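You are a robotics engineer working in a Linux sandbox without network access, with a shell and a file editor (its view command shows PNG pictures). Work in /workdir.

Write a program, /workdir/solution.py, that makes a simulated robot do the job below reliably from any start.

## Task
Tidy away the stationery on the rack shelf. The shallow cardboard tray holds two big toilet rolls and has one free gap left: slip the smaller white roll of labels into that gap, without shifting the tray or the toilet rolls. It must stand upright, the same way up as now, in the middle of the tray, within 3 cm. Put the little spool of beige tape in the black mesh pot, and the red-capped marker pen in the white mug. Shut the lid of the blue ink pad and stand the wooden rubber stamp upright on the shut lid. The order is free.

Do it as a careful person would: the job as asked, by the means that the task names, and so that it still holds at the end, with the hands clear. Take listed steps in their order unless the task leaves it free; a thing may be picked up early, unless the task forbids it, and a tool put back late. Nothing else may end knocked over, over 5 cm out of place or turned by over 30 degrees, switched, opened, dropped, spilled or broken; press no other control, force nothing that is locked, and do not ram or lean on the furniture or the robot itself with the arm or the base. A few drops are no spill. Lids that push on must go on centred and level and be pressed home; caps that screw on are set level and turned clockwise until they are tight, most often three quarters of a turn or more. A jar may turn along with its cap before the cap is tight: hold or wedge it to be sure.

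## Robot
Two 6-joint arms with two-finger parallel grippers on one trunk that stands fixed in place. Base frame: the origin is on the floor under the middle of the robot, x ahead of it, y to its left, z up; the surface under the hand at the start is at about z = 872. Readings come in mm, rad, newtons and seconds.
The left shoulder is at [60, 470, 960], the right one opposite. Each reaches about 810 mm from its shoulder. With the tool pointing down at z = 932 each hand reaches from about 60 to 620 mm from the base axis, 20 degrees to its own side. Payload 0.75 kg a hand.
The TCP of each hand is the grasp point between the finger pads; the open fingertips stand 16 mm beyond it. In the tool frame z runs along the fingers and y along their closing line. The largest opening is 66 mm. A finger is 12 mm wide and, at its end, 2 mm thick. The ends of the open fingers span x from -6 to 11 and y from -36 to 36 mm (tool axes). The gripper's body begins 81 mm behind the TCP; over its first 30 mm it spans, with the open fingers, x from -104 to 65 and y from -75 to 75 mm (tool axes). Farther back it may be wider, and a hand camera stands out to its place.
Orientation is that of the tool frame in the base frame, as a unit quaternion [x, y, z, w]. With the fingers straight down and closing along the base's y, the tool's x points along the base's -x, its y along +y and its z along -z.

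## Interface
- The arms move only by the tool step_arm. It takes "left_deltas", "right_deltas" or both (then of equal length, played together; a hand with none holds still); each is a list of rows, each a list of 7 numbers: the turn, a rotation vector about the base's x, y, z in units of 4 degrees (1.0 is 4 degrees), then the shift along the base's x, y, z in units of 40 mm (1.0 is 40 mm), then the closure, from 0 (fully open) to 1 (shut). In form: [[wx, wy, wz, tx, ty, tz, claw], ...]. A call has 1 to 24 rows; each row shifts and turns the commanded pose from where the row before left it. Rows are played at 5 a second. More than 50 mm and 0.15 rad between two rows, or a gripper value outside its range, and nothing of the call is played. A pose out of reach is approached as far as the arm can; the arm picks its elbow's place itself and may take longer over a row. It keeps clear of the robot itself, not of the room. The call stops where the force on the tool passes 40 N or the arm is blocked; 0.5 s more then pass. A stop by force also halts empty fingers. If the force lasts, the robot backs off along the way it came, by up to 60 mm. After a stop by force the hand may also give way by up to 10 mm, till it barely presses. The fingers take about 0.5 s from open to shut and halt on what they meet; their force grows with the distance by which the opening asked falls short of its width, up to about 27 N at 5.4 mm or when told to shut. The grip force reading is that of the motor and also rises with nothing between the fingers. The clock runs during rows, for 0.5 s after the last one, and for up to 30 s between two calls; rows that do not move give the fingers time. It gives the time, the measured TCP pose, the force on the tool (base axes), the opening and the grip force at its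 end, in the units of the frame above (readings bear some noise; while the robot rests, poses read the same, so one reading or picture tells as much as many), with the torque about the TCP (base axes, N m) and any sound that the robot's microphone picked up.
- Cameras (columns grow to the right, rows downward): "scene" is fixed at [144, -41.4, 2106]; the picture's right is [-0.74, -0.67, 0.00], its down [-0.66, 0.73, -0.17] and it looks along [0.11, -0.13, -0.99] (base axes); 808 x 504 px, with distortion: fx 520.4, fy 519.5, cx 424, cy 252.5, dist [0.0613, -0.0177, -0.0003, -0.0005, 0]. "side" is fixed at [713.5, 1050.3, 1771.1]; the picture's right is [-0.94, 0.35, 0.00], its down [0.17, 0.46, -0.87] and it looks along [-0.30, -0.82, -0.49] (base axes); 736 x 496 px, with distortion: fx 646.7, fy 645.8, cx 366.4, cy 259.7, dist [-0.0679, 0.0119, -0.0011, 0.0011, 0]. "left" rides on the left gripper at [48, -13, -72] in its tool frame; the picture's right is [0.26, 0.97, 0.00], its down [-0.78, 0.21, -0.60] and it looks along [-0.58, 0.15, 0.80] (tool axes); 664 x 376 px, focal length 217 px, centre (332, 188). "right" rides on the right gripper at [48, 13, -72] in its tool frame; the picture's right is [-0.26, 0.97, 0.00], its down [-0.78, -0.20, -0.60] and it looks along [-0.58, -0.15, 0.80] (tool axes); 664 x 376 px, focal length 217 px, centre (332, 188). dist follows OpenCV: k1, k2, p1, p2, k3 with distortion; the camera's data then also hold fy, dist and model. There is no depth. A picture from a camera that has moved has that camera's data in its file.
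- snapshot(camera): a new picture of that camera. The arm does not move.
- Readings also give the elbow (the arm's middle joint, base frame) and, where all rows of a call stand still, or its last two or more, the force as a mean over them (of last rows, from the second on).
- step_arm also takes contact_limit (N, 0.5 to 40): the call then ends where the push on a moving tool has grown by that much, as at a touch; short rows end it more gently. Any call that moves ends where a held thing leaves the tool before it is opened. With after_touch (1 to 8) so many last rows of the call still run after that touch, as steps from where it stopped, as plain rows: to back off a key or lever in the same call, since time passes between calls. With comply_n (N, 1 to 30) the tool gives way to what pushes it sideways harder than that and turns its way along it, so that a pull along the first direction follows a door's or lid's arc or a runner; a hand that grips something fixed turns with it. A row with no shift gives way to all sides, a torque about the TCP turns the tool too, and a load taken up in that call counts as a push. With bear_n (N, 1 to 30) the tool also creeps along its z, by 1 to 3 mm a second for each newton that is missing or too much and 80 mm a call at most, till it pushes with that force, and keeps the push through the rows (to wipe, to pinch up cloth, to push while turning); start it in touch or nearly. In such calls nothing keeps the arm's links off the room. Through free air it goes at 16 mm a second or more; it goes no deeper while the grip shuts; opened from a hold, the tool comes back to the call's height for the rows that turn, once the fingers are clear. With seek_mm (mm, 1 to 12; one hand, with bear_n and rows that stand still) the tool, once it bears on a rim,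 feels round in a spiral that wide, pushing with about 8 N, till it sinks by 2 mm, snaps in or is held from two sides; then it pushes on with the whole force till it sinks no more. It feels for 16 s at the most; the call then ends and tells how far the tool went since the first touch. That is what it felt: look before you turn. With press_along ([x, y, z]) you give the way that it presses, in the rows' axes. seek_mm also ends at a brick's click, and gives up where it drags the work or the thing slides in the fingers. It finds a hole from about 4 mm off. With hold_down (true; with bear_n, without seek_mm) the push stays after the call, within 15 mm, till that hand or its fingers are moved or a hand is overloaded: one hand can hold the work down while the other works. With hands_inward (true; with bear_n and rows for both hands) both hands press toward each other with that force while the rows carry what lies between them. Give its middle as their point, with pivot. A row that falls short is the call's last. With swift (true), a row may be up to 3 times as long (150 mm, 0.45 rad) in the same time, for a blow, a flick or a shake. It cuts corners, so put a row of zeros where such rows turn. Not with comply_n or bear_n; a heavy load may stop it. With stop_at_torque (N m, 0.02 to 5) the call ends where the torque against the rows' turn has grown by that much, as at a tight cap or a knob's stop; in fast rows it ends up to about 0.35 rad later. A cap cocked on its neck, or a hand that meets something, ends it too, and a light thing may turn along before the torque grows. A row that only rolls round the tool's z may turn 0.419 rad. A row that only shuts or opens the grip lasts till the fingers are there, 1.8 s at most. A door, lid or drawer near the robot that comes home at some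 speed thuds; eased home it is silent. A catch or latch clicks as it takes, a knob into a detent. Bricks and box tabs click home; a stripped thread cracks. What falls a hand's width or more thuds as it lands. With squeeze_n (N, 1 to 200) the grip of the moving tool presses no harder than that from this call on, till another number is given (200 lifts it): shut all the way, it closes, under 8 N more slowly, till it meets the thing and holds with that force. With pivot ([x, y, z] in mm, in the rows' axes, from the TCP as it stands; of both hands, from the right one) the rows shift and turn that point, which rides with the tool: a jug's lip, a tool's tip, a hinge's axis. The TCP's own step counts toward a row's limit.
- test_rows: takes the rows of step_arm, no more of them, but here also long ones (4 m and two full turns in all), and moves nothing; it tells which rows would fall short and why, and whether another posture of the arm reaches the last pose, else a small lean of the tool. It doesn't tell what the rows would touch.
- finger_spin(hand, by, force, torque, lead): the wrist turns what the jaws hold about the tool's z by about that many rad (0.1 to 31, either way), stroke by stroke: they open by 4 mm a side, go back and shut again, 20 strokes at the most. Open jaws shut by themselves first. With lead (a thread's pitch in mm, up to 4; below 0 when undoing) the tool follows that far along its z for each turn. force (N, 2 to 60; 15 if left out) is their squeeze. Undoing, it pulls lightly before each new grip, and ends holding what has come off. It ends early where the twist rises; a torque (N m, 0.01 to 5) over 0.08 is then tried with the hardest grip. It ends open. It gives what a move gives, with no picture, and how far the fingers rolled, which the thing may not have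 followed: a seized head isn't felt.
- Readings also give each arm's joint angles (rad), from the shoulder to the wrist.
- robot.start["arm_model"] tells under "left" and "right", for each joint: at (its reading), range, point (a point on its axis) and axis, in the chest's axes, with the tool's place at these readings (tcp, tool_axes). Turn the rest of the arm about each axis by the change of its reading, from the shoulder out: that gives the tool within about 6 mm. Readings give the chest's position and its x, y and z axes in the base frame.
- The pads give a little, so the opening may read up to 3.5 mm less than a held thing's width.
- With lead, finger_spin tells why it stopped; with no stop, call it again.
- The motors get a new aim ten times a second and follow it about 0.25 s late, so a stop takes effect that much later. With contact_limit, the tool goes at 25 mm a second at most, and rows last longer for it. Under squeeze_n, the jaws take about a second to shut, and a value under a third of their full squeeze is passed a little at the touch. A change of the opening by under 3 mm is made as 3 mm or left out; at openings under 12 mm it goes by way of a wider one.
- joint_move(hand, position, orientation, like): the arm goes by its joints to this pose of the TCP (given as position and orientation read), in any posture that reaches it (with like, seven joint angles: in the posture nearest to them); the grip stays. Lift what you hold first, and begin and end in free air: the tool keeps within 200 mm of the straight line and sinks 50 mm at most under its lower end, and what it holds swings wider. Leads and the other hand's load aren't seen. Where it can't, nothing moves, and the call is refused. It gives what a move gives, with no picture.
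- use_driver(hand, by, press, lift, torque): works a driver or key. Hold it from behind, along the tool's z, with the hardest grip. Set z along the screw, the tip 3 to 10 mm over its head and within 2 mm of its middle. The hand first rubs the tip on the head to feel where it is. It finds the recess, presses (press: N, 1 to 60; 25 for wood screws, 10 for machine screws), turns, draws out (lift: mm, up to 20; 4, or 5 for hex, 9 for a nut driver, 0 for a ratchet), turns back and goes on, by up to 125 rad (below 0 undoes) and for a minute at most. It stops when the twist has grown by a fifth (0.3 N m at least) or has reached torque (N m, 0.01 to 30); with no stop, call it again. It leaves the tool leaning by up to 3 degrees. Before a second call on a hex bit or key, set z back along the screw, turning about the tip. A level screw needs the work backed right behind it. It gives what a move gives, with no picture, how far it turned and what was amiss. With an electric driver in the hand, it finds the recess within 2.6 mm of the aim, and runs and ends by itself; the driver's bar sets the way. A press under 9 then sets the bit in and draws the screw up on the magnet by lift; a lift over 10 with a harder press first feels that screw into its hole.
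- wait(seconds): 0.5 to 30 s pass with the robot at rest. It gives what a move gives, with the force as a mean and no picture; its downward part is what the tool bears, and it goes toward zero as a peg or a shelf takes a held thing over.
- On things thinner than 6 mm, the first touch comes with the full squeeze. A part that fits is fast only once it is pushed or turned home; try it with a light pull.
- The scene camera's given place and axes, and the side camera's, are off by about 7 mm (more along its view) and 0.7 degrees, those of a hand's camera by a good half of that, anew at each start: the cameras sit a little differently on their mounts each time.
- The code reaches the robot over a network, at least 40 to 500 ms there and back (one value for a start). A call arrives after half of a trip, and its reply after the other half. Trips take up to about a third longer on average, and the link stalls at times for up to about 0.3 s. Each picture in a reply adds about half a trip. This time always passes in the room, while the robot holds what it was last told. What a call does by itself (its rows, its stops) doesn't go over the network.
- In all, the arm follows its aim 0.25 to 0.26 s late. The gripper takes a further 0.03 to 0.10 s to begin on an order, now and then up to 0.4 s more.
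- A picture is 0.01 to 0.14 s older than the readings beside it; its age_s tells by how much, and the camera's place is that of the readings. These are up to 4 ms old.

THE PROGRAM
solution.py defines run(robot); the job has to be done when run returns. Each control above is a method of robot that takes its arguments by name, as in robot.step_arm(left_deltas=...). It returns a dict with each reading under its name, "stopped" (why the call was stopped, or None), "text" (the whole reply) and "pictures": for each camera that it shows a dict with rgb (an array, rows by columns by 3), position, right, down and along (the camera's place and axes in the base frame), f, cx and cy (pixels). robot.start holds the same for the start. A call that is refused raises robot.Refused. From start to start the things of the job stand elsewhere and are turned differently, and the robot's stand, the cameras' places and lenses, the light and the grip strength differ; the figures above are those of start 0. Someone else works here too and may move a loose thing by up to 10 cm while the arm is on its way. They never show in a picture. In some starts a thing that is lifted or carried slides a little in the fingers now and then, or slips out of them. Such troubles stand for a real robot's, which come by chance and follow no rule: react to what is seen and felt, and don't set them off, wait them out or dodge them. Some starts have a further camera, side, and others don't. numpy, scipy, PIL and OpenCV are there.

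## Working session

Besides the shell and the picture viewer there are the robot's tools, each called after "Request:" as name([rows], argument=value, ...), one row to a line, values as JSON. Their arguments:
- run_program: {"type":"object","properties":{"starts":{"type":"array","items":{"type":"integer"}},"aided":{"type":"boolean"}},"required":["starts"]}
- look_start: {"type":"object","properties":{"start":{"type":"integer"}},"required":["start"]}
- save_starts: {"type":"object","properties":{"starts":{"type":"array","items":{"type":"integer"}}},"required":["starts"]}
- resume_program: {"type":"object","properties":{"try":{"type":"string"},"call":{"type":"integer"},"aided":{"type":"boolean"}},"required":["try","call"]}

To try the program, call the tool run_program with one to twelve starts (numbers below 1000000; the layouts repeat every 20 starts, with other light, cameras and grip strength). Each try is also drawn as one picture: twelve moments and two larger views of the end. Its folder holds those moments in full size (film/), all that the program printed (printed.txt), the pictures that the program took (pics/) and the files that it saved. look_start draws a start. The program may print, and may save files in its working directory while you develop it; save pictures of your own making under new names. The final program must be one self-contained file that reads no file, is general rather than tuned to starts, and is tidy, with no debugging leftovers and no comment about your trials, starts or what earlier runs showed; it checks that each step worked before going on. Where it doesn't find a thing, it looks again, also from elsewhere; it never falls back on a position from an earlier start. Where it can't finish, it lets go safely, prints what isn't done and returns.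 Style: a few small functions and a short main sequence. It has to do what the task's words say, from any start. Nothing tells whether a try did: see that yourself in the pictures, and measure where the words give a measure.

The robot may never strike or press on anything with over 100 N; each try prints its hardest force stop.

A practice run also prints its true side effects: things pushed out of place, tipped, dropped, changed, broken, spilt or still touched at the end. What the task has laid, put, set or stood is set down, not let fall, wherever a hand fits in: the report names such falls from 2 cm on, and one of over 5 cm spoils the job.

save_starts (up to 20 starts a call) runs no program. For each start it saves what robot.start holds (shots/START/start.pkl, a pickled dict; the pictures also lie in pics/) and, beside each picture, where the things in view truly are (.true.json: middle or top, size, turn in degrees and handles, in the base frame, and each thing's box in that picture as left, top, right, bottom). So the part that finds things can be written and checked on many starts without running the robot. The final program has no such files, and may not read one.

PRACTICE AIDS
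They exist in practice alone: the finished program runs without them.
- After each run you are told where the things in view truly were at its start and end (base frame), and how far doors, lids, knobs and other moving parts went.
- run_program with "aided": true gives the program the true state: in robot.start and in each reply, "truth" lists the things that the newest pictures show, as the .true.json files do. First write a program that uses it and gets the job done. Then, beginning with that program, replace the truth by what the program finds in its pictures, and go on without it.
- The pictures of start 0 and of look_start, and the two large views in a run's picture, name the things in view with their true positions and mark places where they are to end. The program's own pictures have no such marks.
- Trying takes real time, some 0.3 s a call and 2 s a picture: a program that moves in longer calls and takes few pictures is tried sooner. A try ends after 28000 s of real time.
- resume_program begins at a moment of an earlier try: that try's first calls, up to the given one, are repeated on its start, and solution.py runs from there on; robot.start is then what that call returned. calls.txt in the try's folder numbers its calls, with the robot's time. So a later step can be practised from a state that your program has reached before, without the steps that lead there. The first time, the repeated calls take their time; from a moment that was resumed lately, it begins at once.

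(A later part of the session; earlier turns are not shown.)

```bash
cd /workdir && sed -n 900,1377p solution.py
```

```text
        if arm is not self.working:
            self.working.travel(self.working.home)
        self.working = arm
        return arm

    def sweep(self, things):
        """Look from place after place until none of the things is missing; at last, go by the best hints."""
        places, slant = np.array(self.LOOKOUTS), (0.25, -0.25, 0.7)[self.full_sweeps % 3]
        for thing in things:
            thing.hints.clear()
        if things[0].base is not None:
            places = places[np.argsort(np.linalg.norm(places + (20, 0) - self.pose(things[0])[:2, 3], axis=1))]
        for x, y in places:
            if not any(thing.missing for thing in things):
                return
            arm = self.use(self.left if y > 0 else self.right)
            arm.travel(frame((x, y, SHELF + 245), tool_axes(-slant if y > 0 else slant)))
            self.look(arm)
        self.full_sweeps += 1
        for thing in things:
            if thing.missing and thing.hints:
                _, thing.parts, pose, sigma = max(thing.hints, key=lambda hint: hint[0])
                self.expect(thing, pose, sigma)
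        if any(thing.missing for thing in things):
            raise Lost('not found: ' + ', '.join(thing.name for thing in things if thing.missing))

    def viewpoints(self, arm, thing):
        """Poses from which the hand's camera has a close and free view of a thing, the best first."""
        place, rated = self.pose(thing)[:3, 3], []
        self.view.cover([placed(np.linalg.inv(arm.lens()), hull) for hull in finger_hulls(arm.opening)])
        x, y, _ = place - arm.chain.shoulder
        held = arm.load and np.linalg.inv(arm.lens()) @ np.linalg.inv(arm.grasp())
        for turn, shift in product((0, -0.7, 0.7), box((-60, -20, 20, 60), (-70, 0, 70), (170, 205))):
            axes = tool_axes(np.arctan2(y, x) + turn)
            pose = arm.aloft(frame(place + axes @ shift * (1, 1, -1), axes))
            camera, joints = pose @ arm.lens(), arm.solve(pose)
            others = self.scene([thing, arm.load], camera) + ([(arm.load, held)] if arm.load else [])
            relative = np.linalg.inv(camera) @ self.pose(thing)
            share = Outline(self.view, thing, relative, others).support()[1][0]
            slant = np.hypot(*(camera[:2, 3] - place[:2]))
            if abs(pose[1, 3] + 115) < 585 and (joints == joints.clip(*Chain.RANGE)).all():
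                rated.append((share - slant / 700 - 0.02 * np.abs(joints - arm.joints).sum(), pose))
        return [pose for _, pose in sorted(rated, key=lambda item: -item[0])]

    def inspect(self, thing):
        """Make sure of a thing's place by a look from close by; returns the arm that looked."""
        self.doubt(thing, 4)
        for choice in (0, 5, 12, 0):
            self.sweep([thing])
            arm = self.use(min(self.arms, key=lambda arm: (not arm.load, self.distance(arm, thing))))
            poses = self.viewpoints(arm, thing)
            if poses:
                arm.travel(poses[min(choice, len(poses) - 1)])
                if thing in self.look(arm)[0]:
                    return arm
            thing.missing = choice > 0
        raise Setback(f'no clear view of the {thing.name}')


# ---------------------------------------------------------------- planning and handling

PICK_HEIGHTS, PLACE_HEIGHTS = (110, 60, 25, 0), (112, 75, 40, 12, 0)
TOO_RISKY, REACH = 90, 800


def pinch(point, heading, tilt=0.0, roll=0.0, depth=11):
    """The tool's pose when a point lies between the pads, `depth` beyond the TCP."""
    axes = tool_axes(heading, tilt, roll)
    return frame(point - axes @ (5.3, 0, depth), axes)


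def all_round(pose, cost=0.0):
    return [(frame(axes=about_z(turn * DEG)) @ pose, cost) for turn in range(0, 360, 10)]


def way_in(arm, pose, heights, direction=UP):
    """Poses that lead down to a pose."""
    return [arm.chain.within_reach(shifted(pose, h * direction)) if h else pose for h in heights]


def risk_meter(world, arm, opening, without=(), load=np.zeros((0, 3))):
    """A function that rates a list of tool poses by how near they come to joint limits and obstacles."""
    hand = gripper_skin(opening)
    obstacles = []
    for thing, pose in world.scene(without) + [(world.rack, frame(SHELF * UP))]:
        corners = placed(pose, np.vstack(thing.hulls()))
        obstacles.append((thing, np.linalg.inv(pose), corners.min(0) - 20, corners.max(0) + 20))

    def risk(poses):
        joints = np.array([arm.solve(pose) for pose in poses])
        beyond = np.maximum(Chain.RANGE[0] - joints, joints - Chain.RANGE[1]).max()
        total = 4 * np.exp(min(beyond / 0.08, 0)) + 2000 * max(beyond, 0) + 2 * np.abs(joints[:, 3]).max()
        total += 200 * (np.abs(np.diff(joints, axis=0)) > 1).any()
        overreach = [arm.chain.overreach(pose) for pose in poses]
        total += 10 * np.exp(min(overreach[-1], 0) / 12) + 10 * max(*overreach, 0)
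        points = np.vstack([placed(pose, hand) for pose in poses] + [placed(pose, load) + 8 * UP for pose in poses])
        heights = placed(poses[-1], hand)[:, 2] - SHELF
        total += 10 * max(-heights.min(), 0) ** 2
        gaps = [heights[hand[:, 2] < -10].min()]
        low_corner, high_corner = points.min(0), points.max(0)
        for thing, to_thing, low, high in obstacles:
            if (low < high_corner).all() and (high > low_corner).all():
                near = points[points[:, 2] < high[2]]
                near = near[((near > low) & (near < high)).all(1)]
                gaps.append(thing.distance(placed(to_thing, near)).min(initial=30))
        return total + sum(40 * np.exp(-gap / 3) if gap > 0 else 150 - 30 * gap for gap in gaps)
    return risk


def minimise(cost, bounds, start=None):
    best = differential_evolution(cost, bounds, x0=start, seed=0, popsize=max(8, 24 // len(bounds)), tol=0.02,
                                  maxiter=6 * len(bounds), mutation=(0.4, 0.9), recombination=0.85, polish=False)
    return best.fun, best.x


@dataclass
class Errand:
    """Taking a thing to a target and setting it down.

    `grasps` holds families of tool poses in the thing's frame, each pose with a cost; those of a family serve
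    equally well for setting down. The fingers open to `opening` round a `width`. `goal(values, grasp)` gives the
    thing's last pose and its cost, for values within `bounds`; the thing comes in against `direction`."""

    world: World
    thing: Thing
    target: Thing
    grasps: list
    opening: float
    width: float
    goal: callable
    bounds: list
    direction: tuple = (0, 0, 1)
    touches_down: bool = True

    def placing_cost(self, arm, grasp):
        load = placed(np.linalg.inv(grasp), skin(self.thing.hulls(), 7))
        risk = risk_meter(self.world, arm, self.width + 10, [self.thing], load)

        def cost(values):
            pose, extra = self.goal(values, grasp)
            return extra + risk(way_in(arm, pose @ grasp, PLACE_HEIGHTS, np.array(self.direction)))
        return cost

    def choose(self):
        """The arm, the grasp and the goal's values that are best for both ends of the errand.

        A pose of the tool that has been tried in vain is less welcome the next time."""
        def stale(pose):
            return sum(12 * np.exp(-apart(pose, earlier, 150) / 40) for earlier in self.thing.tried)
        world, picks, best = self.world, [], (2 * TOO_RISKY, None)
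        for arm in world.arms:
            if max(world.distance(arm, self.thing), world.distance(arm, self.target)) < REACH:
                risk = risk_meter(world, arm, self.opening, [self.thing])
                for family in self.grasps:
                    poses = [(world.pose(self.thing) @ grasp, extra) for grasp, extra in family]
                    costs = [extra + stale(pose) + risk(way_in(arm, pose, PICK_HEIGHTS)) for pose, extra in poses]
                    picks.append((min(costs), arm, family[np.argmin(costs)][0]))
        for cost, arm, grasp in sorted(picks, key=lambda pick: pick[0]):
            if cost < min(best[0] - 8, TOO_RISKY):
                placing, values = minimise(self.placing_cost(arm, grasp), self.bounds)
                if placing < TOO_RISKY and cost + placing < best[0]:
                    best = cost + placing, arm, grasp, values
        if best[1] is None:
            raise Setback(f'no safe way to take the {self.thing.name}')
        return best[1:]

    def pick(self, arm, grasp):
        world, thing = self.world, self.thing
        planned = world.pose(thing)
        thing.tried.append(planned @ grasp)
        world.use(arm).travel(way_in(arm, planned @ grasp, PICK_HEIGHTS)[0])
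        for height in PICK_HEIGHTS[1:-1]:
            arm.line(shifted(world.pose(thing) @ grasp, height * UP))
            world.watch(arm, thing, planned)
            if arm.opening > self.opening + 3:
                arm.grip(self.opening)
        arm.land(world.pose(thing) @ grasp)
        world.watch(arm, thing, planned)
        arm.grip(0)
        if abs(arm.opening - self.width) > 4:
            arm.grip(self.opening)
            raise Setback(f'the fingers missed the {thing.name}')
        origin = world.pose(thing)
        world.expect(thing, np.linalg.inv(arm.pose()) @ origin, world.HELD, arm)
        arm.load, thing.handled = thing, True
        if succeeds(arm.line, shifted(arm.pose(), 15 * UP), 5):
            world.look(arm)
        return origin

    def place(self, arm, values):
        world, direction = self.world, np.array(self.direction)
        world.inspect(self.target)
        planned, grasp = world.pose(self.target), arm.grasp()
        cost, values = minimise(self.placing_cost(arm, grasp), self.bounds, values)
        if cost > TOO_RISKY + 20:
            raise Setback(f'no safe way to set the {self.thing.name} down')

        def tool(height):
            return shifted(self.goal(values, arm.grasp())[0] @ arm.grasp(), height * direction)
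        world.use(arm).travel(tool(PLACE_HEIGHTS[0]))
        for height in PLACE_HEIGHTS[:-1]:
            arm.settle(tool(height), 12, 2)
            world.watch(arm, self.target, planned)
            if apart(grasp, arm.grasp(), 60) > 20 or self.placing_cost(arm, arm.grasp())(values) > cost + 40:
                raise Setback(f'the {self.thing.name} has slid in the fingers')
        arm.settle(tool(0), 4, 1.3, (12, 12) if self.touches_down else (10, 5, 5))

    def put_back(self, arm, origin):
        self.world.use(arm).travel(origin @ arm.grasp())
        arm.land(origin @ arm.grasp())

    def release(self, arm):
        self.world.expect(self.thing, self.world.pose(self.thing), (3, 3, 1.5, 3, 3, 5 if self.thing.key else 0))
        arm.load = None
        arm.grip(self.width + 10)
        succeeds(arm.line, shifted(arm.pose(), 35 * UP), 9)
        arm.back_off()

    def run(self):
        self.world.sweep([self.target])
        self.world.inspect(self.thing)
        arm, grasp, values = self.choose()
        origin = self.pick(arm, grasp)
        for _ in range(4):
            if arm.load and succeeds(self.place, arm, values):
                return self.release(arm)
        if arm.load:
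            succeeds(self.put_back, arm, origin)
        if arm.load:
            self.release(arm)
        raise Setback(f'the {self.thing.name} has to be taken again')


# ---------------------------------------------------------------- the job

def labels_are_in_gap(world):
    for thing in (*world.rolls, world.labels):
        world.inspect(thing)
    pose = np.linalg.inv(world.pose(world.tray)) @ world.pose(world.labels)
    return np.hypot(*pose[:2, 3]) < 27 and pose[2, 3] < 10 and pose[2, 2] > 0.98


def put_labels_in_gap(world):
    """One finger goes into the core, not so deep that it wedges. The roll comes in where the gap widens."""
    def goal(values, _):
        return world.pose(world.tray) @ frame((0, 17, 4.5), about_z(values[0])), 0
    grasps = [all_round(pinch((-1.2, side * 22, 41.5), 0, depth=16)) for side in (-1, 1)]
    direction = UP + 0.3 * world.pose(world.tray)[:3, 1]
    Errand(world, world.labels, world.rolls[0], grasps, 38, 24, goal, [(-np.pi, np.pi)], direction).run()


def holds(world, container, thing, shows_in):
    """Whether a thing is not to be seen on the shelf, while it shows in the container at the pose in view."""
    for _ in range(2):
        if not thing.missing:
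            return False
        thing.stowed = False
        arm = world.inspect(container)
        pose = np.linalg.inv(arm.camera()) @ world.pose(container)
        if thing.missing and shows_in(pose):
            thing.stowed = True
            return True
    return False


def stow(world, thing, container, grasps, opening, width, stem, least_fall):
    """Lower a thing into a container as far as the hand fits. `stem(grasp)` is the frame at its lower end."""
    def goal(values, grasp):
        yaw, lean_x, lean_y, x, y, fall = values
        foot = world.pose(container)[:3, 3] + (x, y, container.hollow[1] + 1 + fall)
        pose = frame(foot, spin((lean_x, lean_y, 0)) @ about_z(yaw)) @ np.linalg.inv(stem(grasp))
        return pose, 0.6 * fall + 2 * max(fall - 38, 0) + 12 * np.hypot(lean_x, lean_y) + 0.3 * np.hypot(x, y)
    bounds = [(-np.pi, np.pi), (-0.35, 0.35), (-0.35, 0.35), (-14, 14), (-14, 14), (least_fall, 46)]
    Errand(world, thing, container, grasps, opening, width, goal, bounds, touches_down=least_fall < 5).run()
    thing.missing = True


def tape_is_in_pot(world):
    bottom = lathe((30, 10), (30, 35))
    return holds(world, world.pot, world.tape, lambda pot: world.view.area(placed(pot, bottom), BEIGE) > 500)


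def put_tape_in_pot(world):
    """The spool is held by its upper pin, so that the fingers follow it into the pot."""
    grasps = [all_round(pinch((0, 0, 32 + 5 * np.cos(tilt) + 5 * np.sin(tilt)), 0, tilt), 10 * tilt)
              for tilt in np.array([10, 20, 30, 40]) * DEG]
    stow(world, world.tape, world.pot, grasps, 18, 6.5, lambda _: np.eye(4), 18)


def pen_is_in_mug(world):
    def sticks_out_of(cup):
        def best(poses, shifts, in_view):
            return best_pose(world.view, world.pen, cup @ poses, shifts @ cup[:3, :3].T, in_view, [(world.mug, cup)])
        support, pose = best(across_rim, box(*2 * [range(-36, 37, 3)], [0]), 0.4)
        if support > 0.42:
            world.expect(world.pen, world.pose(world.mug) @ np.linalg.inv(cup) @ pose, (5, 5, 2, 5, 5, 8))
            return False
        return best(standing, box(*3 * [range(-9, 10, 3)]), 0.12)[0] > 0.45
    across_rim = [frame(95 * UP, about_z(yaw * DEG)) @ frame((-44, 0, 0)) for yaw in range(0, 360, 8)]
    standing = [frame(axes=about_z(yaw * DEG)) @ frame((x, 0, 10), about_y(lean * DEG)) @ np.linalg.inv(end)
                for yaw, (x, lean), end in product(ANY_YAW, ((0, 3), (0, 12), (-5, 21), (-18, 28)), PEN_ENDS)]
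    return holds(world, world.mug, world.pen, sticks_out_of)


def find_handle(world):
    """Narrow the room that is kept for the mug's handle to the sides where a look leaves it possible."""
    camera = world.inspect(world.mug).camera()
    cup, others = np.linalg.inv(camera) @ world.pose(world.mug), world.scene((), camera)
    handles = [mug_handle(yaw * DEG) for yaw in range(0, 360, 6)]
    support, share = np.hstack([Outline(world.view, handle, cup, others).support() for handle in handles])
    scores = np.where(share > 0.3, support, 0.2)
    possible = [handle.parts[0] for handle, score in zip(handles, scores) if score > 0.7 * scores.max()]
    world.mug.solids = [world.mug.parts[0], *possible]


def put_pen_in_mug(world):
    """The pen is taken aslant near one end, so that the other end can hang down; the cap's clip grips badly."""
    def grasp_at(x, tilt, roll, lean):
        pose = frame(PEN_AXIS * UP, about_x(lean)) @ pinch((x, 0, 0), np.pi * (x > 44), tilt, roll, depth=16)
        lowest = placed(pose, np.vstack(finger_hulls(17)))[:, 2].min()
        return pose @ frame((0, 0, (1.5 - lowest) / pose[2, 2])), 8 * roll + 40 * abs(lean) + 7 * (x < 44)
    grasps = [[grasp_at(x, tilt * DEG, roll, lean * DEG) for lean in range(-24, 25, 8)]
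              for x, tilt, roll in product((14, 76, -6, 94), (20, 31, 42, 8), (0, np.pi))]
    if world.pen.handled and apart(world.pose(world.pen), world.pose(world.mug), 0) < 190:
        find_handle(world)
    stow(world, world.pen, world.mug, grasps, 32, 17, lambda grasp: PEN_ENDS[int(grasp[0, 3] < 44)], 2)


def lid_angle(world):
    return next(angle for angle, parts in PAD_FORMS.items() if parts is world.pad.parts)


def lid_is_shut(world):
    world.search(world.inspect(world.pad), world.pad, 95)
    return lid_angle(world) == SHUT


def approach_pad(world, stroke, bounds, opening):
    """Plan a stroke of the fingers at the ink pad and bring them to its start; returns the arm and the stroke.

    `stroke(values)` gives the tool's poses and their cost, for values within `bounds`."""
    def plan(arm):
        past_all, past_others = risk_meter(world, arm, opening), risk_meter(world, arm, opening, [world.pad])

        def cost(values):
            poses, extra = stroke(values)
            return extra + past_all(way_in(arm, poses[0], PICK_HEIGHTS)) + past_others(poses[::2])
        return *minimise(cost, bounds), arm
    plans = [plan(arm) for arm in world.arms if world.distance(arm, world.pad) < REACH]
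    risk, values, arm = min(plans, key=lambda item: item[0], default=(np.inf, None, None))
    if risk > TOO_RISKY:
        raise Setback('no safe way to the ink pad')
    planned = world.pose(world.pad)
    world.use(arm).travel(shifted(stroke(values)[0][0], PICK_HEIGHTS[0] * UP))
    arm.grip(opening)
    for height in (55, 30, 0):
        arm.settle(shifted(stroke(values)[0][0], height * UP), 12, 2)
        world.watch(arm, world.pad, planned)
    return arm, [arm.chain.within_reach(pose) for pose in stroke(values)[0]]


def raise_lid(world):
    """The open lid is pinched by its side wall and stood upright; the pad comes along toward its place."""
    def stroke(values):
        side, roll, slant, share, turn = values
        pad, axes = world.pose(world.pad), about_x(slant) @ about_z(np.copysign(np.pi / 2, roll))
        grasp = frame((np.copysign(53.2, side), -44, 5.5 - 4.9 * abs(np.sin(slant))) - axes @ (5.3, 0, 16), axes)
        back = between(pad, world.pad_place)
        twist = np.r_[share * back[:2], 2, 0, 0, back[5] + turn]
        poses = [moved(pad, k * twist) @ lid_frame(angle + k * (UPRIGHT - angle)) @ grasp
                 for k in np.linspace(0, 1, 20)]
        return [poses[0] @ frame((0, 0, -14)), *poses], 10 * (1 - share) + 50 * turn ** 2 + 10 * abs(slant)
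    angle = lid_angle(world)
    arm, poses = approach_pad(world, stroke, [(-1, 1), (-1, 1), (-0.95, 0.95), (0, 1), (-0.9, 0.9)], 16)
    arm.settle(poses[1], 4)
    before = world.pose(world.pad) @ lid_frame(angle)
    arm.grip(0)
    arm.follow(poses[2:])
    after = poses[-1] @ np.linalg.inv(poses[1]) @ before @ np.linalg.inv(lid_frame(UPRIGHT))
    world.expect(world.pad, frame((*after[:2, 3], SHELF), about_z(heading_of(after))), (8, 8, 0.3, 0.1, 0.1, 8))
    world.pad.parts = PAD_FORMS[UPRIGHT]
    arm.grip(16)
    arm.line(arm.pose() @ frame((0, 0, -30)), 6)
    arm.withdraw()


def shut_lid(world):
    """The shut fingertips come down behind the lid and lead it round its hinge."""
    def stroke(values):
        tips = [placed(world.pose(world.pad) @ lid_frame(angle), (0, -54, 8)) for angle in np.linspace(122, 0, 21)]
        return [pinch(tip + 5 * np.sin(values[1]) * UP, *values, depth=16) for tip in tips], 20 * values[1]
    if lid_angle(world) == FLAT:
        return raise_lid(world)
    if abs(between(world.pad_place, world.pose(world.pad))[5]) > 26 * DEG and succeeds(raise_lid, world):
        return
    arm, poses = approach_pad(world, stroke, [(-np.pi, np.pi), (0, 0.7), (-np.pi, np.pi)], 0)
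    arm.follow(poses)
    arm.line(poses[-1])
    world.pad.parts = PAD_FORMS[SHUT]
    arm.withdraw()


def pad_is_in_place(world):
    if not lid_is_shut(world):
        raise Lost('the lid is not shut')
    astray = between(world.pad_place, world.pose(world.pad))
    return np.linalg.norm(astray[:3]) < 38 and abs(np.sin(astray[5])) < 0.4


def push_pad_back(world):
    """The open fingers push against one side of the shut pad."""
    def stroke(values):
        side, roll, tilt = values
        pad, heading = world.pose(world.pad), round(side) * np.pi / 2
        facing, back = pad[:3, :3] @ about_z(heading), between(pad, world.pad_place)
        ahead, aside, _ = back[:3] @ facing
        ahead = max(ahead, 10)
        shift = facing @ (ahead, np.clip(aside, -0.4 * ahead, 0.4 * ahead), 0)
        twist = np.r_[shift, 0, 0, np.clip(np.arctan(np.tan(back[5])), -ahead / 150, ahead / 150)]
        tip = about_z(heading) @ (-8 - (36 if round(side) % 2 else 54.5), 0, 7)
        pusher = pinch(tip, heading, tilt, np.pi * (roll > 0), depth=16)
        poses = [moved(pad, share * twist) @ pusher for share in np.linspace(0, 1, 20)]
        return [shifted(poses[0], -16 * facing[:, 0]), *poses], 0.8 * np.linalg.norm(back[:3] - shift)
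    arm, poses = approach_pad(world, stroke, [(-2.49, 1.49), (-1, 1), (-0.4, 0.6)], 46)
    before = world.pose(world.pad)
    arm.follow(poses[1:])
    world.expect(world.pad, poses[-1] @ np.linalg.inv(poses[1]) @ before, (8, 8, 0.3, 0.1, 0.1, 8))
    arm.line(poses[-3])
    arm.withdraw()


def stamp_is_on_lid(world):
    if not lid_is_shut(world):
        raise Setback('the lid is not shut')
    world.inspect(world.stamp)
    pose = np.linalg.inv(world.pose(world.pad)) @ world.pose(world.stamp)
    return np.hypot(*pose[:2, 3]) < 20 and pose[2, 3] > 8 and pose[2, 2] > 0.98


def stand_stamp_on_lid(world):
    def goal(values, _):
        return world.pose(world.pad) @ frame((0, 0, 17), about_z(values[0])), 4 * abs(np.sin(values[0]))
    grasps = [all_round(pinch((0, 0, 60), 0, tilt * DEG, roll, depth=3), 0.35 * tilt + 4 * roll)
              for tilt, roll in product(range(0, 85, 12), (0, np.pi))]
    Errand(world, world.stamp, world.pad, grasps, 56, 29, goal, [(-np.pi, np.pi)]).run()


STEPS = (('the label roll is not in the gap', labels_are_in_gap, put_labels_in_gap),
         ('the tape is not in the pot', tape_is_in_pot, put_tape_in_pot),
         ('the lid is not shut', lid_is_shut, shut_lid),
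         ('the ink pad is out of its place', pad_is_in_place, push_pad_back),
         ('the stamp is not on the lid', stamp_is_on_lid, stand_stamp_on_lid),
         ('the pen is not in the mug', pen_is_in_mug, put_pen_in_mug))


def achieve(world, is_done, do, tries=5):
    """Do a step until a look shows that it is done."""
    for left in range(tries, -1, -1):
        try:
            if is_done(world):
                return True
            if left:
                do(world)
        except Setback as setback:
            print('setback:', setback)
            world.working.back_off()
            if isinstance(setback, Lost):
                break
    return False


def run(robot):
    world = World(robot)
    succeeds(world.sweep, world.things)
    for _ in ('do', 'make sure'):
        undone = [complaint for complaint, is_done, do in STEPS if not achieve(world, is_done, do)]
    succeeds(world.working.travel, world.working.home)
    print('not done: ' + '; '.join(undone) if undone else 'all done')
```

Request:
run_program(starts=[230,231,232,233,234,235,236,237,238,239])

```text
start 230: the program ran to its end; ended at 516 s after 217 calls; force stops 0; side effects: none; picture: runs/041_start230/film.png
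truly, at the start (base frame, mm): label roll middle [285.0, -286.0, 898.0], turned 98.0 degrees; delivery tray top [470.0, -268.0, 876.0], turned -90.0 degrees; tape roll on its spool middle [347.0, -170.0, 893.0], turned -17.0 degrees; pen pot middle [561.0, -28.0, 921.0], turned -132.0 degrees; marker pen middle [366.0, -577.0, 881.0], turned 40.0 degrees; mug middle [555.0, -593.0, 919.0], turned -52.0 degrees; ink pad lid middle [400.0, 124.0, 916.0], turned to 100.2 degrees (shut 0.0, open 180.0); rubber stamp middle [273.0, -106.0, 911.0], turned 9.0 degrees; ink pad middle [423.0, 167.0, 879.0], turned 152.0 degrees; toilet roll middle [470.0, -358.0, 925.0], turned -90.0 degrees; toilet roll middle [470.0, -178.0, 925.0], turned -90.0 degrees; cardboard tray middle [470.0, -268.0, 887.0], turned -90.0 degrees; day pad pack middle [660.0, -268.0, 914.0], turned -87.0 degrees; family pad pack middle [619.0, 267.0, 924.0], turned -93.0 degrees
truly, at the end (base frame, mm): label roll middle [453.0, -269.0, 902.0], turned -127.0 degrees; delivery tray top [470.0, -268.0, 876.0], turned -90.0 degrees; tape roll on its spool middle [554.0, -32.0, 896.0], turned 95.0 degrees; pen pot middle [561.0, -28.0, 921.0], turned -132.0 degrees; marker pen middle [545.0, -578.0, 946.0], turned -97.0 degrees; mug middle [555.0, -593.0, 919.0], turned -52.0 degrees; ink pad lid middle [423.0, 168.0, 887.0], turned to -0.0 degrees (shut 0.0, open 180.0); rubber stamp middle [423.0, 169.0, 928.0], turned -28.0 degrees; ink pad middle [423.0, 168.0, 879.0], turned 152.0 degrees; toilet roll middle [470.0, -358.0, 925.0], turned -90.0 degrees; cardboard tray middle [470.0, -268.0, 887.0], turned -90.0 degrees; toilet roll middle [470.0, -178.0, 925.0], turned -90.0 degrees; family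 pad pack middle [619.0, 267.0, 924.0], turned -93.0 degrees
truly, parts that move: ink pad lid turns from 0 (shut) to 180 (open) degrees: 100.2 at the start, -0 to 100.2 on the way, -0 at the end; bench scale tare button slides from 0 (shut) to 2 (open) mm: -0 at the start, -0 to -0 on the way, -0 at the end; scanner power switch turns from -10 (shut) to 10 (open) degrees: -10 at the start, -10 to -10 on the way, -10 at the end; green flask flip lid turns from 0 (shut) to 125 (open) degrees: 0.6 at the start, 0.6 to 0.6 on the way, 0.6 at the end
all done

start 231: the program ran to its end; ended at 504 s after 221 calls; force stops 0; side effects: none; picture: runs/041_start231/film.png
truly, at the start (base frame, mm): label roll middle [288.0, -326.0, 898.0], turned -5.0 degrees; delivery tray top [470.0, -287.0, 876.0], turned -90.0 degrees; tape roll on its spool middle [279.0, -206.0, 893.0], turned 46.0 degrees; pen pot middle [554.0, -54.0, 921.0], turned -63.0 degrees; marker pen middle [386.0, -529.0, 881.0], turned -160.0 degrees; mug middle [630.0, -514.0, 919.0], turned 95.0 degrees; ink pad lid middle [464.0, 118.0, 916.0], turned to 100.2 degrees (shut 0.0, open 180.0); rubber stamp middle [340.0, -110.0, 911.0], turned -168.0 degrees; ink pad middle [510.0, 137.0, 879.0], turned 112.0 degrees; toilet roll middle [470.0, -197.0, 925.0], turned -90.0 degrees; toilet roll middle [470.0, -377.0, 925.0], turned -90.0 degrees; cardboard tray middle [470.0, -287.0, 887.0], turned -90.0 degrees
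truly, at the end (base frame, mm): label roll middle [455.0, -287.0, 902.0], turned 1.0 degrees; tape roll on its spool middle [549.0, -61.0, 896.0], turned -86.0 degrees; pen pot middle [554.0, -54.0, 921.0], turned -63.0 degrees; marker pen middle [645.0, -517.0, 946.0], turned -144.0 degrees; mug middle [630.0, -514.0, 919.0], turned 96.0 degrees; ink pad lid middle [512.0, 137.0, 887.0], turned to -0.0 degrees (shut 0.0, open 180.0); rubber stamp middle [513.0, 139.0, 928.0], turned -74.0 degrees; ink pad middle [512.0, 137.0, 879.0], turned 112.0 degrees; toilet roll middle [470.0, -377.0, 925.0], turned -90.0 degrees; cardboard tray middle [470.0, -287.0, 887.0], turned -90.0 degrees; toilet roll middle [470.0, -197.0, 925.0], turned -90.0 degrees
truly, parts that move: ink pad lid turns from 0 (shut) to 180 (open) degrees: 100.2 at the start, -0 to 100.2 on the way, -0 at the end; bench scale tare button slides from 0 (shut) to 2 (open) mm: -0 at the start, -0 to -0 on the way, -0 at the end; scanner power switch turns from -10 (shut) to 10 (open) degrees: -10 at the start, -10 to -10 on the way, -10 at the end
all done

start 232: the program ran to its end; ended at 483 s after 213 calls; force stops 0; side effects: none; picture: runs/041_start232/film.png
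truly, at the start (base frame, mm): label roll middle [308.0, -351.0, 898.0], turned 34.0 degrees; delivery tray top [484.0, -316.0, 876.0], turned -90.0 degrees; tape roll on its spool middle [262.0, -215.0, 893.0], turned -155.0 degrees; pen pot middle [545.0, -57.0, 921.0], turned 105.0 degrees; marker pen middle [362.0, -638.0, 881.0], turned 87.0 degrees; mug middle [558.0, -643.0, 919.0], turned -46.0 degrees; ink pad lid middle [482.0, 62.0, 916.0], turned to 100.2 degrees (shut 0.0, open 180.0); rubber stamp middle [291.0, -40.0, 911.0], turned 164.0 degrees; ink pad middle [478.0, 111.0, 879.0], turned -175.0 degrees; toilet roll middle [485.0, -226.0, 925.0], turned -90.0 degrees; toilet roll middle [483.0, -406.0, 925.0], turned -90.0 degrees; cardboard tray middle [484.0, -316.0, 887.0], turned -90.0 degrees
truly, at the end (base frame, mm): label roll middle [468.0, -316.0, 902.0], turned 42.0 degrees; tape roll on its spool middle [546.0, -65.0, 896.0], turned 63.0 degrees; pen pot middle [545.0, -57.0, 921.0], turned 105.0 degrees; marker pen middle [544.0, -649.0, 945.0], turned 87.0 degrees; mug middle [558.0, -643.0, 919.0], turned -46.0 degrees; ink pad lid middle [477.0, 113.0, 887.0], turned to -0.0 degrees (shut 0.0, open 180.0); rubber stamp middle [478.0, 113.0, 928.0], turned -176.0 degrees; ink pad middle [477.0, 113.0, 879.0], turned -175.0 degrees; toilet roll middle [483.0, -406.0, 925.0], turned -90.0 degrees; cardboard tray middle [484.0, -316.0, 887.0], turned -90.0 degrees; toilet roll middle [485.0, -226.0, 925.0], turned -90.0 degrees
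truly, parts that move: ink pad lid turns from 0 (shut) to 180 (open) degrees: 100.2 at the start, -0 to 100.2 on the way, -0 at the end; bench scale tare button slides from 0 (shut) to 2 (open) mm: -0 at the start, -0 to -0 on the way, -0 at the end; scanner power switch turns from -10 (shut) to 10 (open) degrees: -10 at the start, -10 to -10 on the way, -10 at the end
all done

start 233: the program ran to its end; ended at 503 s after 217 calls; force stops 0; side effects: none; picture: runs/041_start233/film.png
truly, at the start (base frame, mm): label roll middle [363.0, -361.0, 898.0], turned -13.0 degrees; delivery tray top [514.0, -338.0, 876.0], turned -87.0 degrees; tape roll on its spool middle [307.0, -258.0, 893.0], turned 103.0 degrees; pen pot middle [582.0, -12.0, 921.0], turned 164.0 degrees; marker pen middle [301.0, -555.0, 881.0], turned 91.0 degrees; mug middle [502.0, -579.0, 919.0], turned -110.0 degrees; ink pad lid middle [401.0, 58.0, 916.0], turned to 100.2 degrees (shut 0.0, open 180.0); rubber stamp middle [350.0, -86.0, 911.0], turned 140.0 degrees; ink pad middle [439.0, 89.0, 879.0], turned 130.0 degrees; toilet roll middle [510.0, -248.0, 925.0], turned -87.0 degrees; cardboard tray middle [514.0, -338.0, 887.0], turned -87.0 degrees; toilet roll middle [518.0, -428.0, 925.0], turned -87.0 degrees
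truly, at the end (base frame, mm): label roll middle [499.0, -338.0, 902.0], turned -100.0 degrees; delivery tray top [514.0, -338.0, 876.0], turned -87.0 degrees; tape roll on its spool middle [575.0, -19.0, 897.0], turned -16.0 degrees; pen pot middle [582.0, -12.0, 921.0], turned 164.0 degrees; marker pen middle [507.0, -562.0, 946.0], turned 30.0 degrees; mug middle [502.0, -579.0, 919.0], turned -110.0 degrees; ink pad lid middle [439.0, 89.0, 887.0], turned to -0.0 degrees (shut 0.0, open 180.0); rubber stamp middle [441.0, 87.0, 928.0], turned 129.0 degrees; ink pad middle [439.0, 89.0, 879.0], turned 130.0 degrees; toilet roll middle [518.0, -428.0, 925.0], turned -87.0 degrees; cardboard tray middle [514.0, -338.0, 887.0], turned -87.0 degrees; toilet roll middle [510.0, -248.0, 925.0], turned -87.0 degrees
truly, parts that move: ink pad lid turns from 0 (shut) to 180 (open) degrees: 100.2 at the start, -0 to 100.2 on the way, -0 at the end; bench scale tare button slides from 0 (shut) to 2 (open) mm: -0 at the start, -0 to -0 on the way, -0 at the end
all done

start 234: the program ran to its end; ended at 579 s after 216 calls; force stops 0; side effects: none; picture: runs/041_start234/film.png
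truly, at the start (base frame, mm): label roll middle [293.0, -306.0, 898.0], turned 34.0 degrees; delivery tray top [457.0, -262.0, 876.0], turned -95.0 degrees; tape roll on its spool middle [318.0, -171.0, 893.0], turned -159.0 degrees; pen pot middle [526.0, -30.0, 921.0], turned -90.0 degrees; marker pen middle [393.0, -521.0, 881.0], turned -172.0 degrees; mug middle [559.0, -592.0, 919.0], turned -133.0 degrees; ink pad lid middle [317.0, 70.0, 916.0], turned to 100.2 degrees (shut 0.0, open 180.0); rubber stamp middle [303.0, -81.0, 911.0], turned -76.0 degrees; ink pad middle [357.0, 98.0, 879.0], turned 125.0 degrees; toilet roll middle [450.0, -352.0, 925.0], turned -95.0 degrees; toilet roll middle [464.0, -172.0, 925.0], turned -95.0 degrees; cardboard tray middle [457.0, -262.0, 887.0], turned -95.0 degrees; family pad pack middle [595.0, 285.0, 924.0], turned -93.0 degrees; day pad pack middle [636.0, -251.0, 914.0], turned -87.0 degrees
truly, at the end (base frame, mm): label roll middle [441.0, -260.0, 902.0], turned 38.0 degrees; delivery tray top [457.0, -262.0, 876.0], turned -95.0 degrees; tape roll on its spool middle [532.0, -37.0, 896.0], turned -71.0 degrees; pen pot middle [526.0, -30.0, 921.0], turned -90.0 degrees; marker pen middle [592.0, -580.0, 945.0], turned 176.0 degrees; mug middle [559.0, -592.0, 919.0], turned -133.0 degrees; ink pad lid middle [358.0, 98.0, 887.0], turned to -0.0 degrees (shut 0.0, open 180.0); rubber stamp middle [360.0, 95.0, 928.0], turned -56.0 degrees; ink pad middle [358.0, 98.0, 879.0], turned 124.0 degrees; toilet roll middle [450.0, -352.0, 925.0], turned -95.0 degrees; cardboard tray middle [457.0, -262.0, 887.0], turned -95.0 degrees; toilet roll middle [464.0, -172.0, 925.0], turned -95.0 degrees; family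 pad pack middle [595.0, 285.0, 924.0], turned -93.0 degrees
truly, parts that move: ink pad lid turns from 0 (shut) to 180 (open) degrees: 100.2 at the start, -0 to 100.2 on the way, -0 at the end; bench scale tare button slides from 0 (shut) to 2 (open) mm: -0 at the start, -0 to -0 on the way, -0 at the end; scanner power switch turns from -10 (shut) to 10 (open) degrees: -10 at the start, -10 to -10 on the way, -10 at the end
all done

start 235: the program ran to its end; ended at 475 s after 223 calls; force stops 0; side effects: none; picture: runs/041_start235/film.png
truly, at the start (base frame, mm): label roll middle [342.0, -298.0, 898.0], turned 86.0 degrees; delivery tray top [470.0, -278.0, 876.0], turned -90.0 degrees; tape roll on its spool middle [256.0, -177.0, 893.0], turned 90.0 degrees; pen pot middle [539.0, -48.0, 921.0], turned -143.0 degrees; marker pen middle [307.0, -468.0, 881.0], turned 128.0 degrees; mug middle [571.0, -518.0, 919.0], turned -54.0 degrees; ink pad lid middle [379.0, 28.0, 916.0], turned to 100.2 degrees (shut 0.0, open 180.0); rubber stamp middle [342.0, -172.0, 911.0], turned 146.0 degrees; ink pad middle [359.0, 72.0, 879.0], turned -155.0 degrees; toilet roll middle [470.0, -368.0, 925.0], turned -90.0 degrees; toilet roll middle [470.0, -188.0, 925.0], turned -90.0 degrees; cardboard tray middle [470.0, -278.0, 887.0], turned -90.0 degrees; day pad pack middle [660.0, -278.0, 914.0], turned -87.0 degrees; family pad pack middle [619.0, 257.0, 924.0], turned -93.0 degrees
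truly, at the end (base frame, mm): label roll middle [455.0, -278.0, 902.0], turned 93.0 degrees; tape roll on its spool middle [531.0, -48.0, 896.0], turned -148.0 degrees; pen pot middle [539.0, -48.0, 921.0], turned -143.0 degrees; marker pen middle [559.0, -503.0, 946.0], turned 56.0 degrees; mug middle [571.0, -518.0, 919.0], turned -54.0 degrees; ink pad lid middle [359.0, 75.0, 887.0], turned to -0.0 degrees (shut 0.0, open 180.0); rubber stamp middle [360.0, 76.0, 928.0], turned 171.0 degrees; ink pad middle [359.0, 75.0, 879.0], turned -155.0 degrees; toilet roll middle [470.0, -368.0, 925.0], turned -90.0 degrees; cardboard tray middle [470.0, -278.0, 887.0], turned -90.0 degrees; toilet roll middle [470.0, -188.0, 925.0], turned -90.0 degrees
truly, parts that move: ink pad lid turns from 0 (shut) to 180 (open) degrees: 100.2 at the start, -0 to 100.2 on the way, -0 at the end; bench scale tare button slides from 0 (shut) to 2 (open) mm: -0 at the start, -0 to -0 on the way, -0 at the end; scanner power switch turns from -10 (shut) to 10 (open) degrees: -10 at the start, -10 to -10 on the way, -10 at the end
all done

start 236: the program ran to its end; ended at 510 s after 213 calls; force stops 0; side effects: none; picture: runs/041_start236/film.png
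truly, at the start (base frame, mm): label roll middle [295.0, -281.0, 898.0], turned 67.0 degrees; delivery tray top [448.0, -250.0, 876.0], turned -90.0 degrees; tape roll on its spool middle [283.0, -173.0, 893.0], turned -163.0 degrees; pen pot middle [528.0, -30.0, 921.0], turned -90.0 degrees; marker pen middle [324.0, -415.0, 881.0], turned 96.0 degrees; mug middle [583.0, -497.0, 919.0], turned 142.0 degrees; ink pad lid middle [478.0, 81.0, 916.0], turned to 100.2 degrees (shut 0.0, open 180.0); rubber stamp middle [288.0, 33.0, 911.0], turned 76.0 degrees; ink pad middle [430.0, 90.0, 879.0], turned -101.0 degrees; toilet roll middle [448.0, -160.0, 925.0], turned -90.0 degrees; toilet roll middle [448.0, -340.0, 925.0], turned -90.0 degrees; cardboard tray middle [448.0, -250.0, 887.0], turned -90.0 degrees; family pad pack middle [597.0, 285.0, 924.0], turned -93.0 degrees; day pad pack middle [638.0, -250.0, 914.0], turned -87.0 degrees; long pad pack middle [637.0, -106.0, 913.0], turned -92.0 degrees
truly, at the end (base frame, mm): label roll middle [431.0, -248.0, 902.0], turned -19.0 degrees; tape roll on its spool middle [535.0, -35.0, 896.0], turned -37.0 degrees; pen pot middle [528.0, -30.0, 921.0], turned -90.0 degrees; marker pen middle [595.0, -527.0, 946.0], turned 80.0 degrees; mug middle [583.0, -497.0, 919.0], turned 142.0 degrees; ink pad lid middle [430.0, 90.0, 887.0], turned to -0.0 degrees (shut 0.0, open 180.0); rubber stamp middle [426.0, 91.0, 928.0], turned 79.0 degrees; ink pad middle [430.0, 90.0, 879.0], turned -101.0 degrees; toilet roll middle [448.0, -340.0, 925.0], turned -90.0 degrees; cardboard tray middle [448.0, -250.0, 887.0], turned -90.0 degrees; toilet roll middle [448.0, -160.0, 925.0], turned -90.0 degrees; family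 pad pack middle [597.0, 285.0, 924.0], turned -93.0 degrees
truly, parts that move: ink pad lid turns from 0 (shut) to 180 (open) degrees: 100.2 at the start, -0 to 100.2 on the way, -0 at the end; bench scale tare button slides from 0 (shut) to 2 (open) mm: -0 at the start, -0 to -0 on the way, -0 at the end; scanner power switch turns from -10 (shut) to 10 (open) degrees: -10 at the start, -10 to -10 on the way, -10 at the end
all done

start 237: the program ran to its end; ended at 458 s after 208 calls; force stops 0; side effects: none; picture: runs/041_start237/film.png
truly, at the start (base frame, mm): label roll middle [330.0, -280.0, 898.0], turned -90.0 degrees; delivery tray top [470.0, -250.0, 876.0], turned -90.0 degrees; tape roll on its spool middle [320.0, -180.0, 893.0], turned -90.0 degrees; pen pot middle [550.0, -30.0, 921.0], turned -90.0 degrees; marker pen middle [340.0, -450.0, 881.0], turned -90.0 degrees; mug middle [510.0, -508.0, 919.0], turned -90.0 degrees; ink pad lid middle [433.0, 30.0, 916.0], turned to 100.2 degrees (shut 0.0, open 180.0); rubber stamp middle [300.0, -80.0, 911.0], turned -90.0 degrees; ink pad middle [384.0, 30.0, 879.0], turned -90.0 degrees; toilet roll middle [470.0, -340.0, 925.0], turned -90.0 degrees; toilet roll middle [470.0, -160.0, 925.0], turned -90.0 degrees; cardboard tray middle [470.0, -250.0, 887.0], turned -90.0 degrees; family pad pack middle [619.0, 285.0, 924.0], turned -93.0 degrees; day pad pack middle [660.0, -250.0, 914.0], turned -87.0 degrees
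truly, at the end (base frame, mm): label roll middle [452.0, -251.0, 902.0], turned 80.0 degrees; delivery tray top [470.0, -250.0, 876.0], turned -90.0 degrees; tape roll on its spool middle [545.0, -30.0, 896.0], turned -91.0 degrees; pen pot middle [550.0, -30.0, 921.0], turned -90.0 degrees; marker pen middle [513.0, -470.0, 946.0], turned -104.0 degrees; mug middle [510.0, -508.0, 919.0], turned -90.0 degrees; ink pad lid middle [383.0, 29.0, 887.0], turned to -0.0 degrees (shut 0.0, open 180.0); rubber stamp middle [384.0, 30.0, 928.0], turned -92.0 degrees; ink pad middle [383.0, 29.0, 879.0], turned -90.0 degrees; toilet roll middle [470.0, -340.0, 925.0], turned -90.0 degrees; cardboard tray middle [470.0, -250.0, 887.0], turned -90.0 degrees; toilet roll middle [470.0, -160.0, 925.0], turned -90.0 degrees; family pad pack middle [619.0, 285.0, 924.0], turned -93.0 degrees
truly, parts that move: ink pad lid turns from 0 (shut) to 180 (open) degrees: 100.2 at the start, -0 to 100.2 on the way, -0 at the end; bench scale tare button slides from 0 (shut) to 2 (open) mm: -0 at the start, -0 to -0 on the way, -0 at the end
all done

start 238: the program ran to its end; ended at 583 s after 223 calls; force stops 0; side effects: none; picture: runs/041_start238/film.png
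truly, at the start (base frame, mm): label roll middle [271.0, -295.0, 898.0], turned -132.0 degrees; delivery tray top [470.0, -271.0, 876.0], turned -90.0 degrees; tape roll on its spool middle [274.0, -207.0, 893.0], turned 76.0 degrees; pen pot middle [575.0, -40.0, 921.0], turned 98.0 degrees; marker pen middle [300.0, -464.0, 881.0], turned -36.0 degrees; mug middle [429.0, -533.0, 919.0], turned 106.0 degrees; ink pad lid middle [349.0, 127.0, 916.0], turned to 100.2 degrees (shut 0.0, open 180.0); rubber stamp middle [287.0, -86.0, 911.0], turned -149.0 degrees; ink pad middle [395.0, 146.0, 879.0], turned 112.0 degrees; toilet roll middle [470.0, -181.0, 925.0], turned -90.0 degrees; toilet roll middle [470.0, -361.0, 925.0], turned -90.0 degrees; cardboard tray middle [470.0, -271.0, 887.0], turned -90.0 degrees; family pad pack middle [619.0, 264.0, 924.0], turned -93.0 degrees
truly, at the end (base frame, mm): label roll middle [454.0, -271.0, 902.0], turned -120.0 degrees; delivery tray top [470.0, -271.0, 876.0], turned -90.0 degrees; tape roll on its spool middle [581.0, -34.0, 896.0], turned -175.0 degrees; pen pot middle [575.0, -40.0, 921.0], turned 98.0 degrees; marker pen middle [434.0, -549.0, 946.0], turned -54.0 degrees; mug middle [429.0, -533.0, 919.0], turned 106.0 degrees; ink pad lid middle [394.0, 146.0, 887.0], turned to -0.0 degrees (shut 0.0, open 180.0); rubber stamp middle [394.0, 146.0, 928.0], turned -66.0 degrees; ink pad middle [394.0, 146.0, 879.0], turned 112.0 degrees; toilet roll middle [470.0, -361.0, 925.0], turned -90.0 degrees; cardboard tray middle [470.0, -271.0, 887.0], turned -90.0 degrees; toilet roll middle [470.0, -181.0, 925.0], turned -90.0 degrees
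truly, parts that move: ink pad lid turns from 0 (shut) to 180 (open) degrees: 100.2 at the start, -0 to 100.2 on the way, -0 at the end; bench scale tare button slides from 0 (shut) to 2 (open) mm: -0 at the start, -0 to -0 on the way, -0 at the end; soap pump slides from 0 (shut) to 13 (open) mm: -0 at the start, -0 to -0 on the way, -0 at the end; scanner power switch turns from -10 (shut) to 10 (open) degrees: -10 at the start, -10 to -10 on the way, -10 at the end
all done

start 239: the program ran to its end; ended at 485 s after 218 calls; force stops 0; side effects: none; picture: runs/041_start239/film.png
truly, at the start (base frame, mm): label roll middle [271.0, -324.0, 898.0], turned -76.0 degrees; delivery tray top [470.0, -281.0, 876.0], turned -90.0 degrees; tape roll on its spool middle [283.0, -183.0, 893.0], turned -133.0 degrees; pen pot middle [547.0, -25.0, 921.0], turned -87.0 degrees; marker pen middle [341.0, -551.0, 881.0], turned 8.0 degrees; mug middle [601.0, -554.0, 919.0], turned 118.0 degrees; ink pad lid middle [421.0, 86.0, 916.0], turned to 100.2 degrees (shut 0.0, open 180.0); rubber stamp middle [311.0, -67.0, 911.0], turned 108.0 degrees; ink pad middle [414.0, 135.0, 879.0], turned -172.0 degrees; toilet roll middle [470.0, -371.0, 925.0], turned -90.0 degrees; toilet roll middle [470.0, -191.0, 925.0], turned -90.0 degrees; cardboard tray middle [470.0, -281.0, 887.0], turned -90.0 degrees; day pad pack middle [660.0, -282.0, 914.0], turned -87.0 degrees
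truly, at the end (base frame, mm): label roll middle [453.0, -283.0, 902.0], turned -66.0 degrees; tape roll on its spool middle [545.0, -31.0, 896.0], turned -31.0 degrees; pen pot middle [547.0, -25.0, 921.0], turned -87.0 degrees; marker pen middle [609.0, -570.0, 946.0], turned -170.0 degrees; mug middle [601.0, -554.0, 919.0], turned 118.0 degrees; ink pad lid middle [414.0, 135.0, 887.0], turned to -0.0 degrees (shut 0.0, open 180.0); rubber stamp middle [416.0, 136.0, 928.0], turned -170.0 degrees; ink pad middle [414.0, 135.0, 879.0], turned -172.0 degrees; toilet roll middle [470.0, -371.0, 925.0], turned -90.0 degrees; cardboard tray middle [470.0, -281.0, 887.0], turned -90.0 degrees; toilet roll middle [470.0, -191.0, 925.0], turned -90.0 degrees
truly, parts that move: ink pad lid turns from 0 (shut) to 180 (open) degrees: 100.2 at the start, -0 to 100.2 on the way, -0 at the end; bench scale tare button slides from 0 (shut) to 2 (open) mm: -0 at the start, -0 to -0 on the way, -0 at the end; black flask flip lid turns from 0 (shut) to 125 (open) degrees: 0.5 at the start, 0.5 to 0.5 on the way, 0.5 at the end; green flask flip lid turns from 0 (shut) to 125 (open) degrees: 0.6 at the start, 0.6 to 0.6 on the way, 0.6 at the end; scanner power switch turns from -10 (shut) to 10 (open) degrees: -10 at the start, -10 to -10 on the way, -10 at the end
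setback: the marker pen has moved
all done
```

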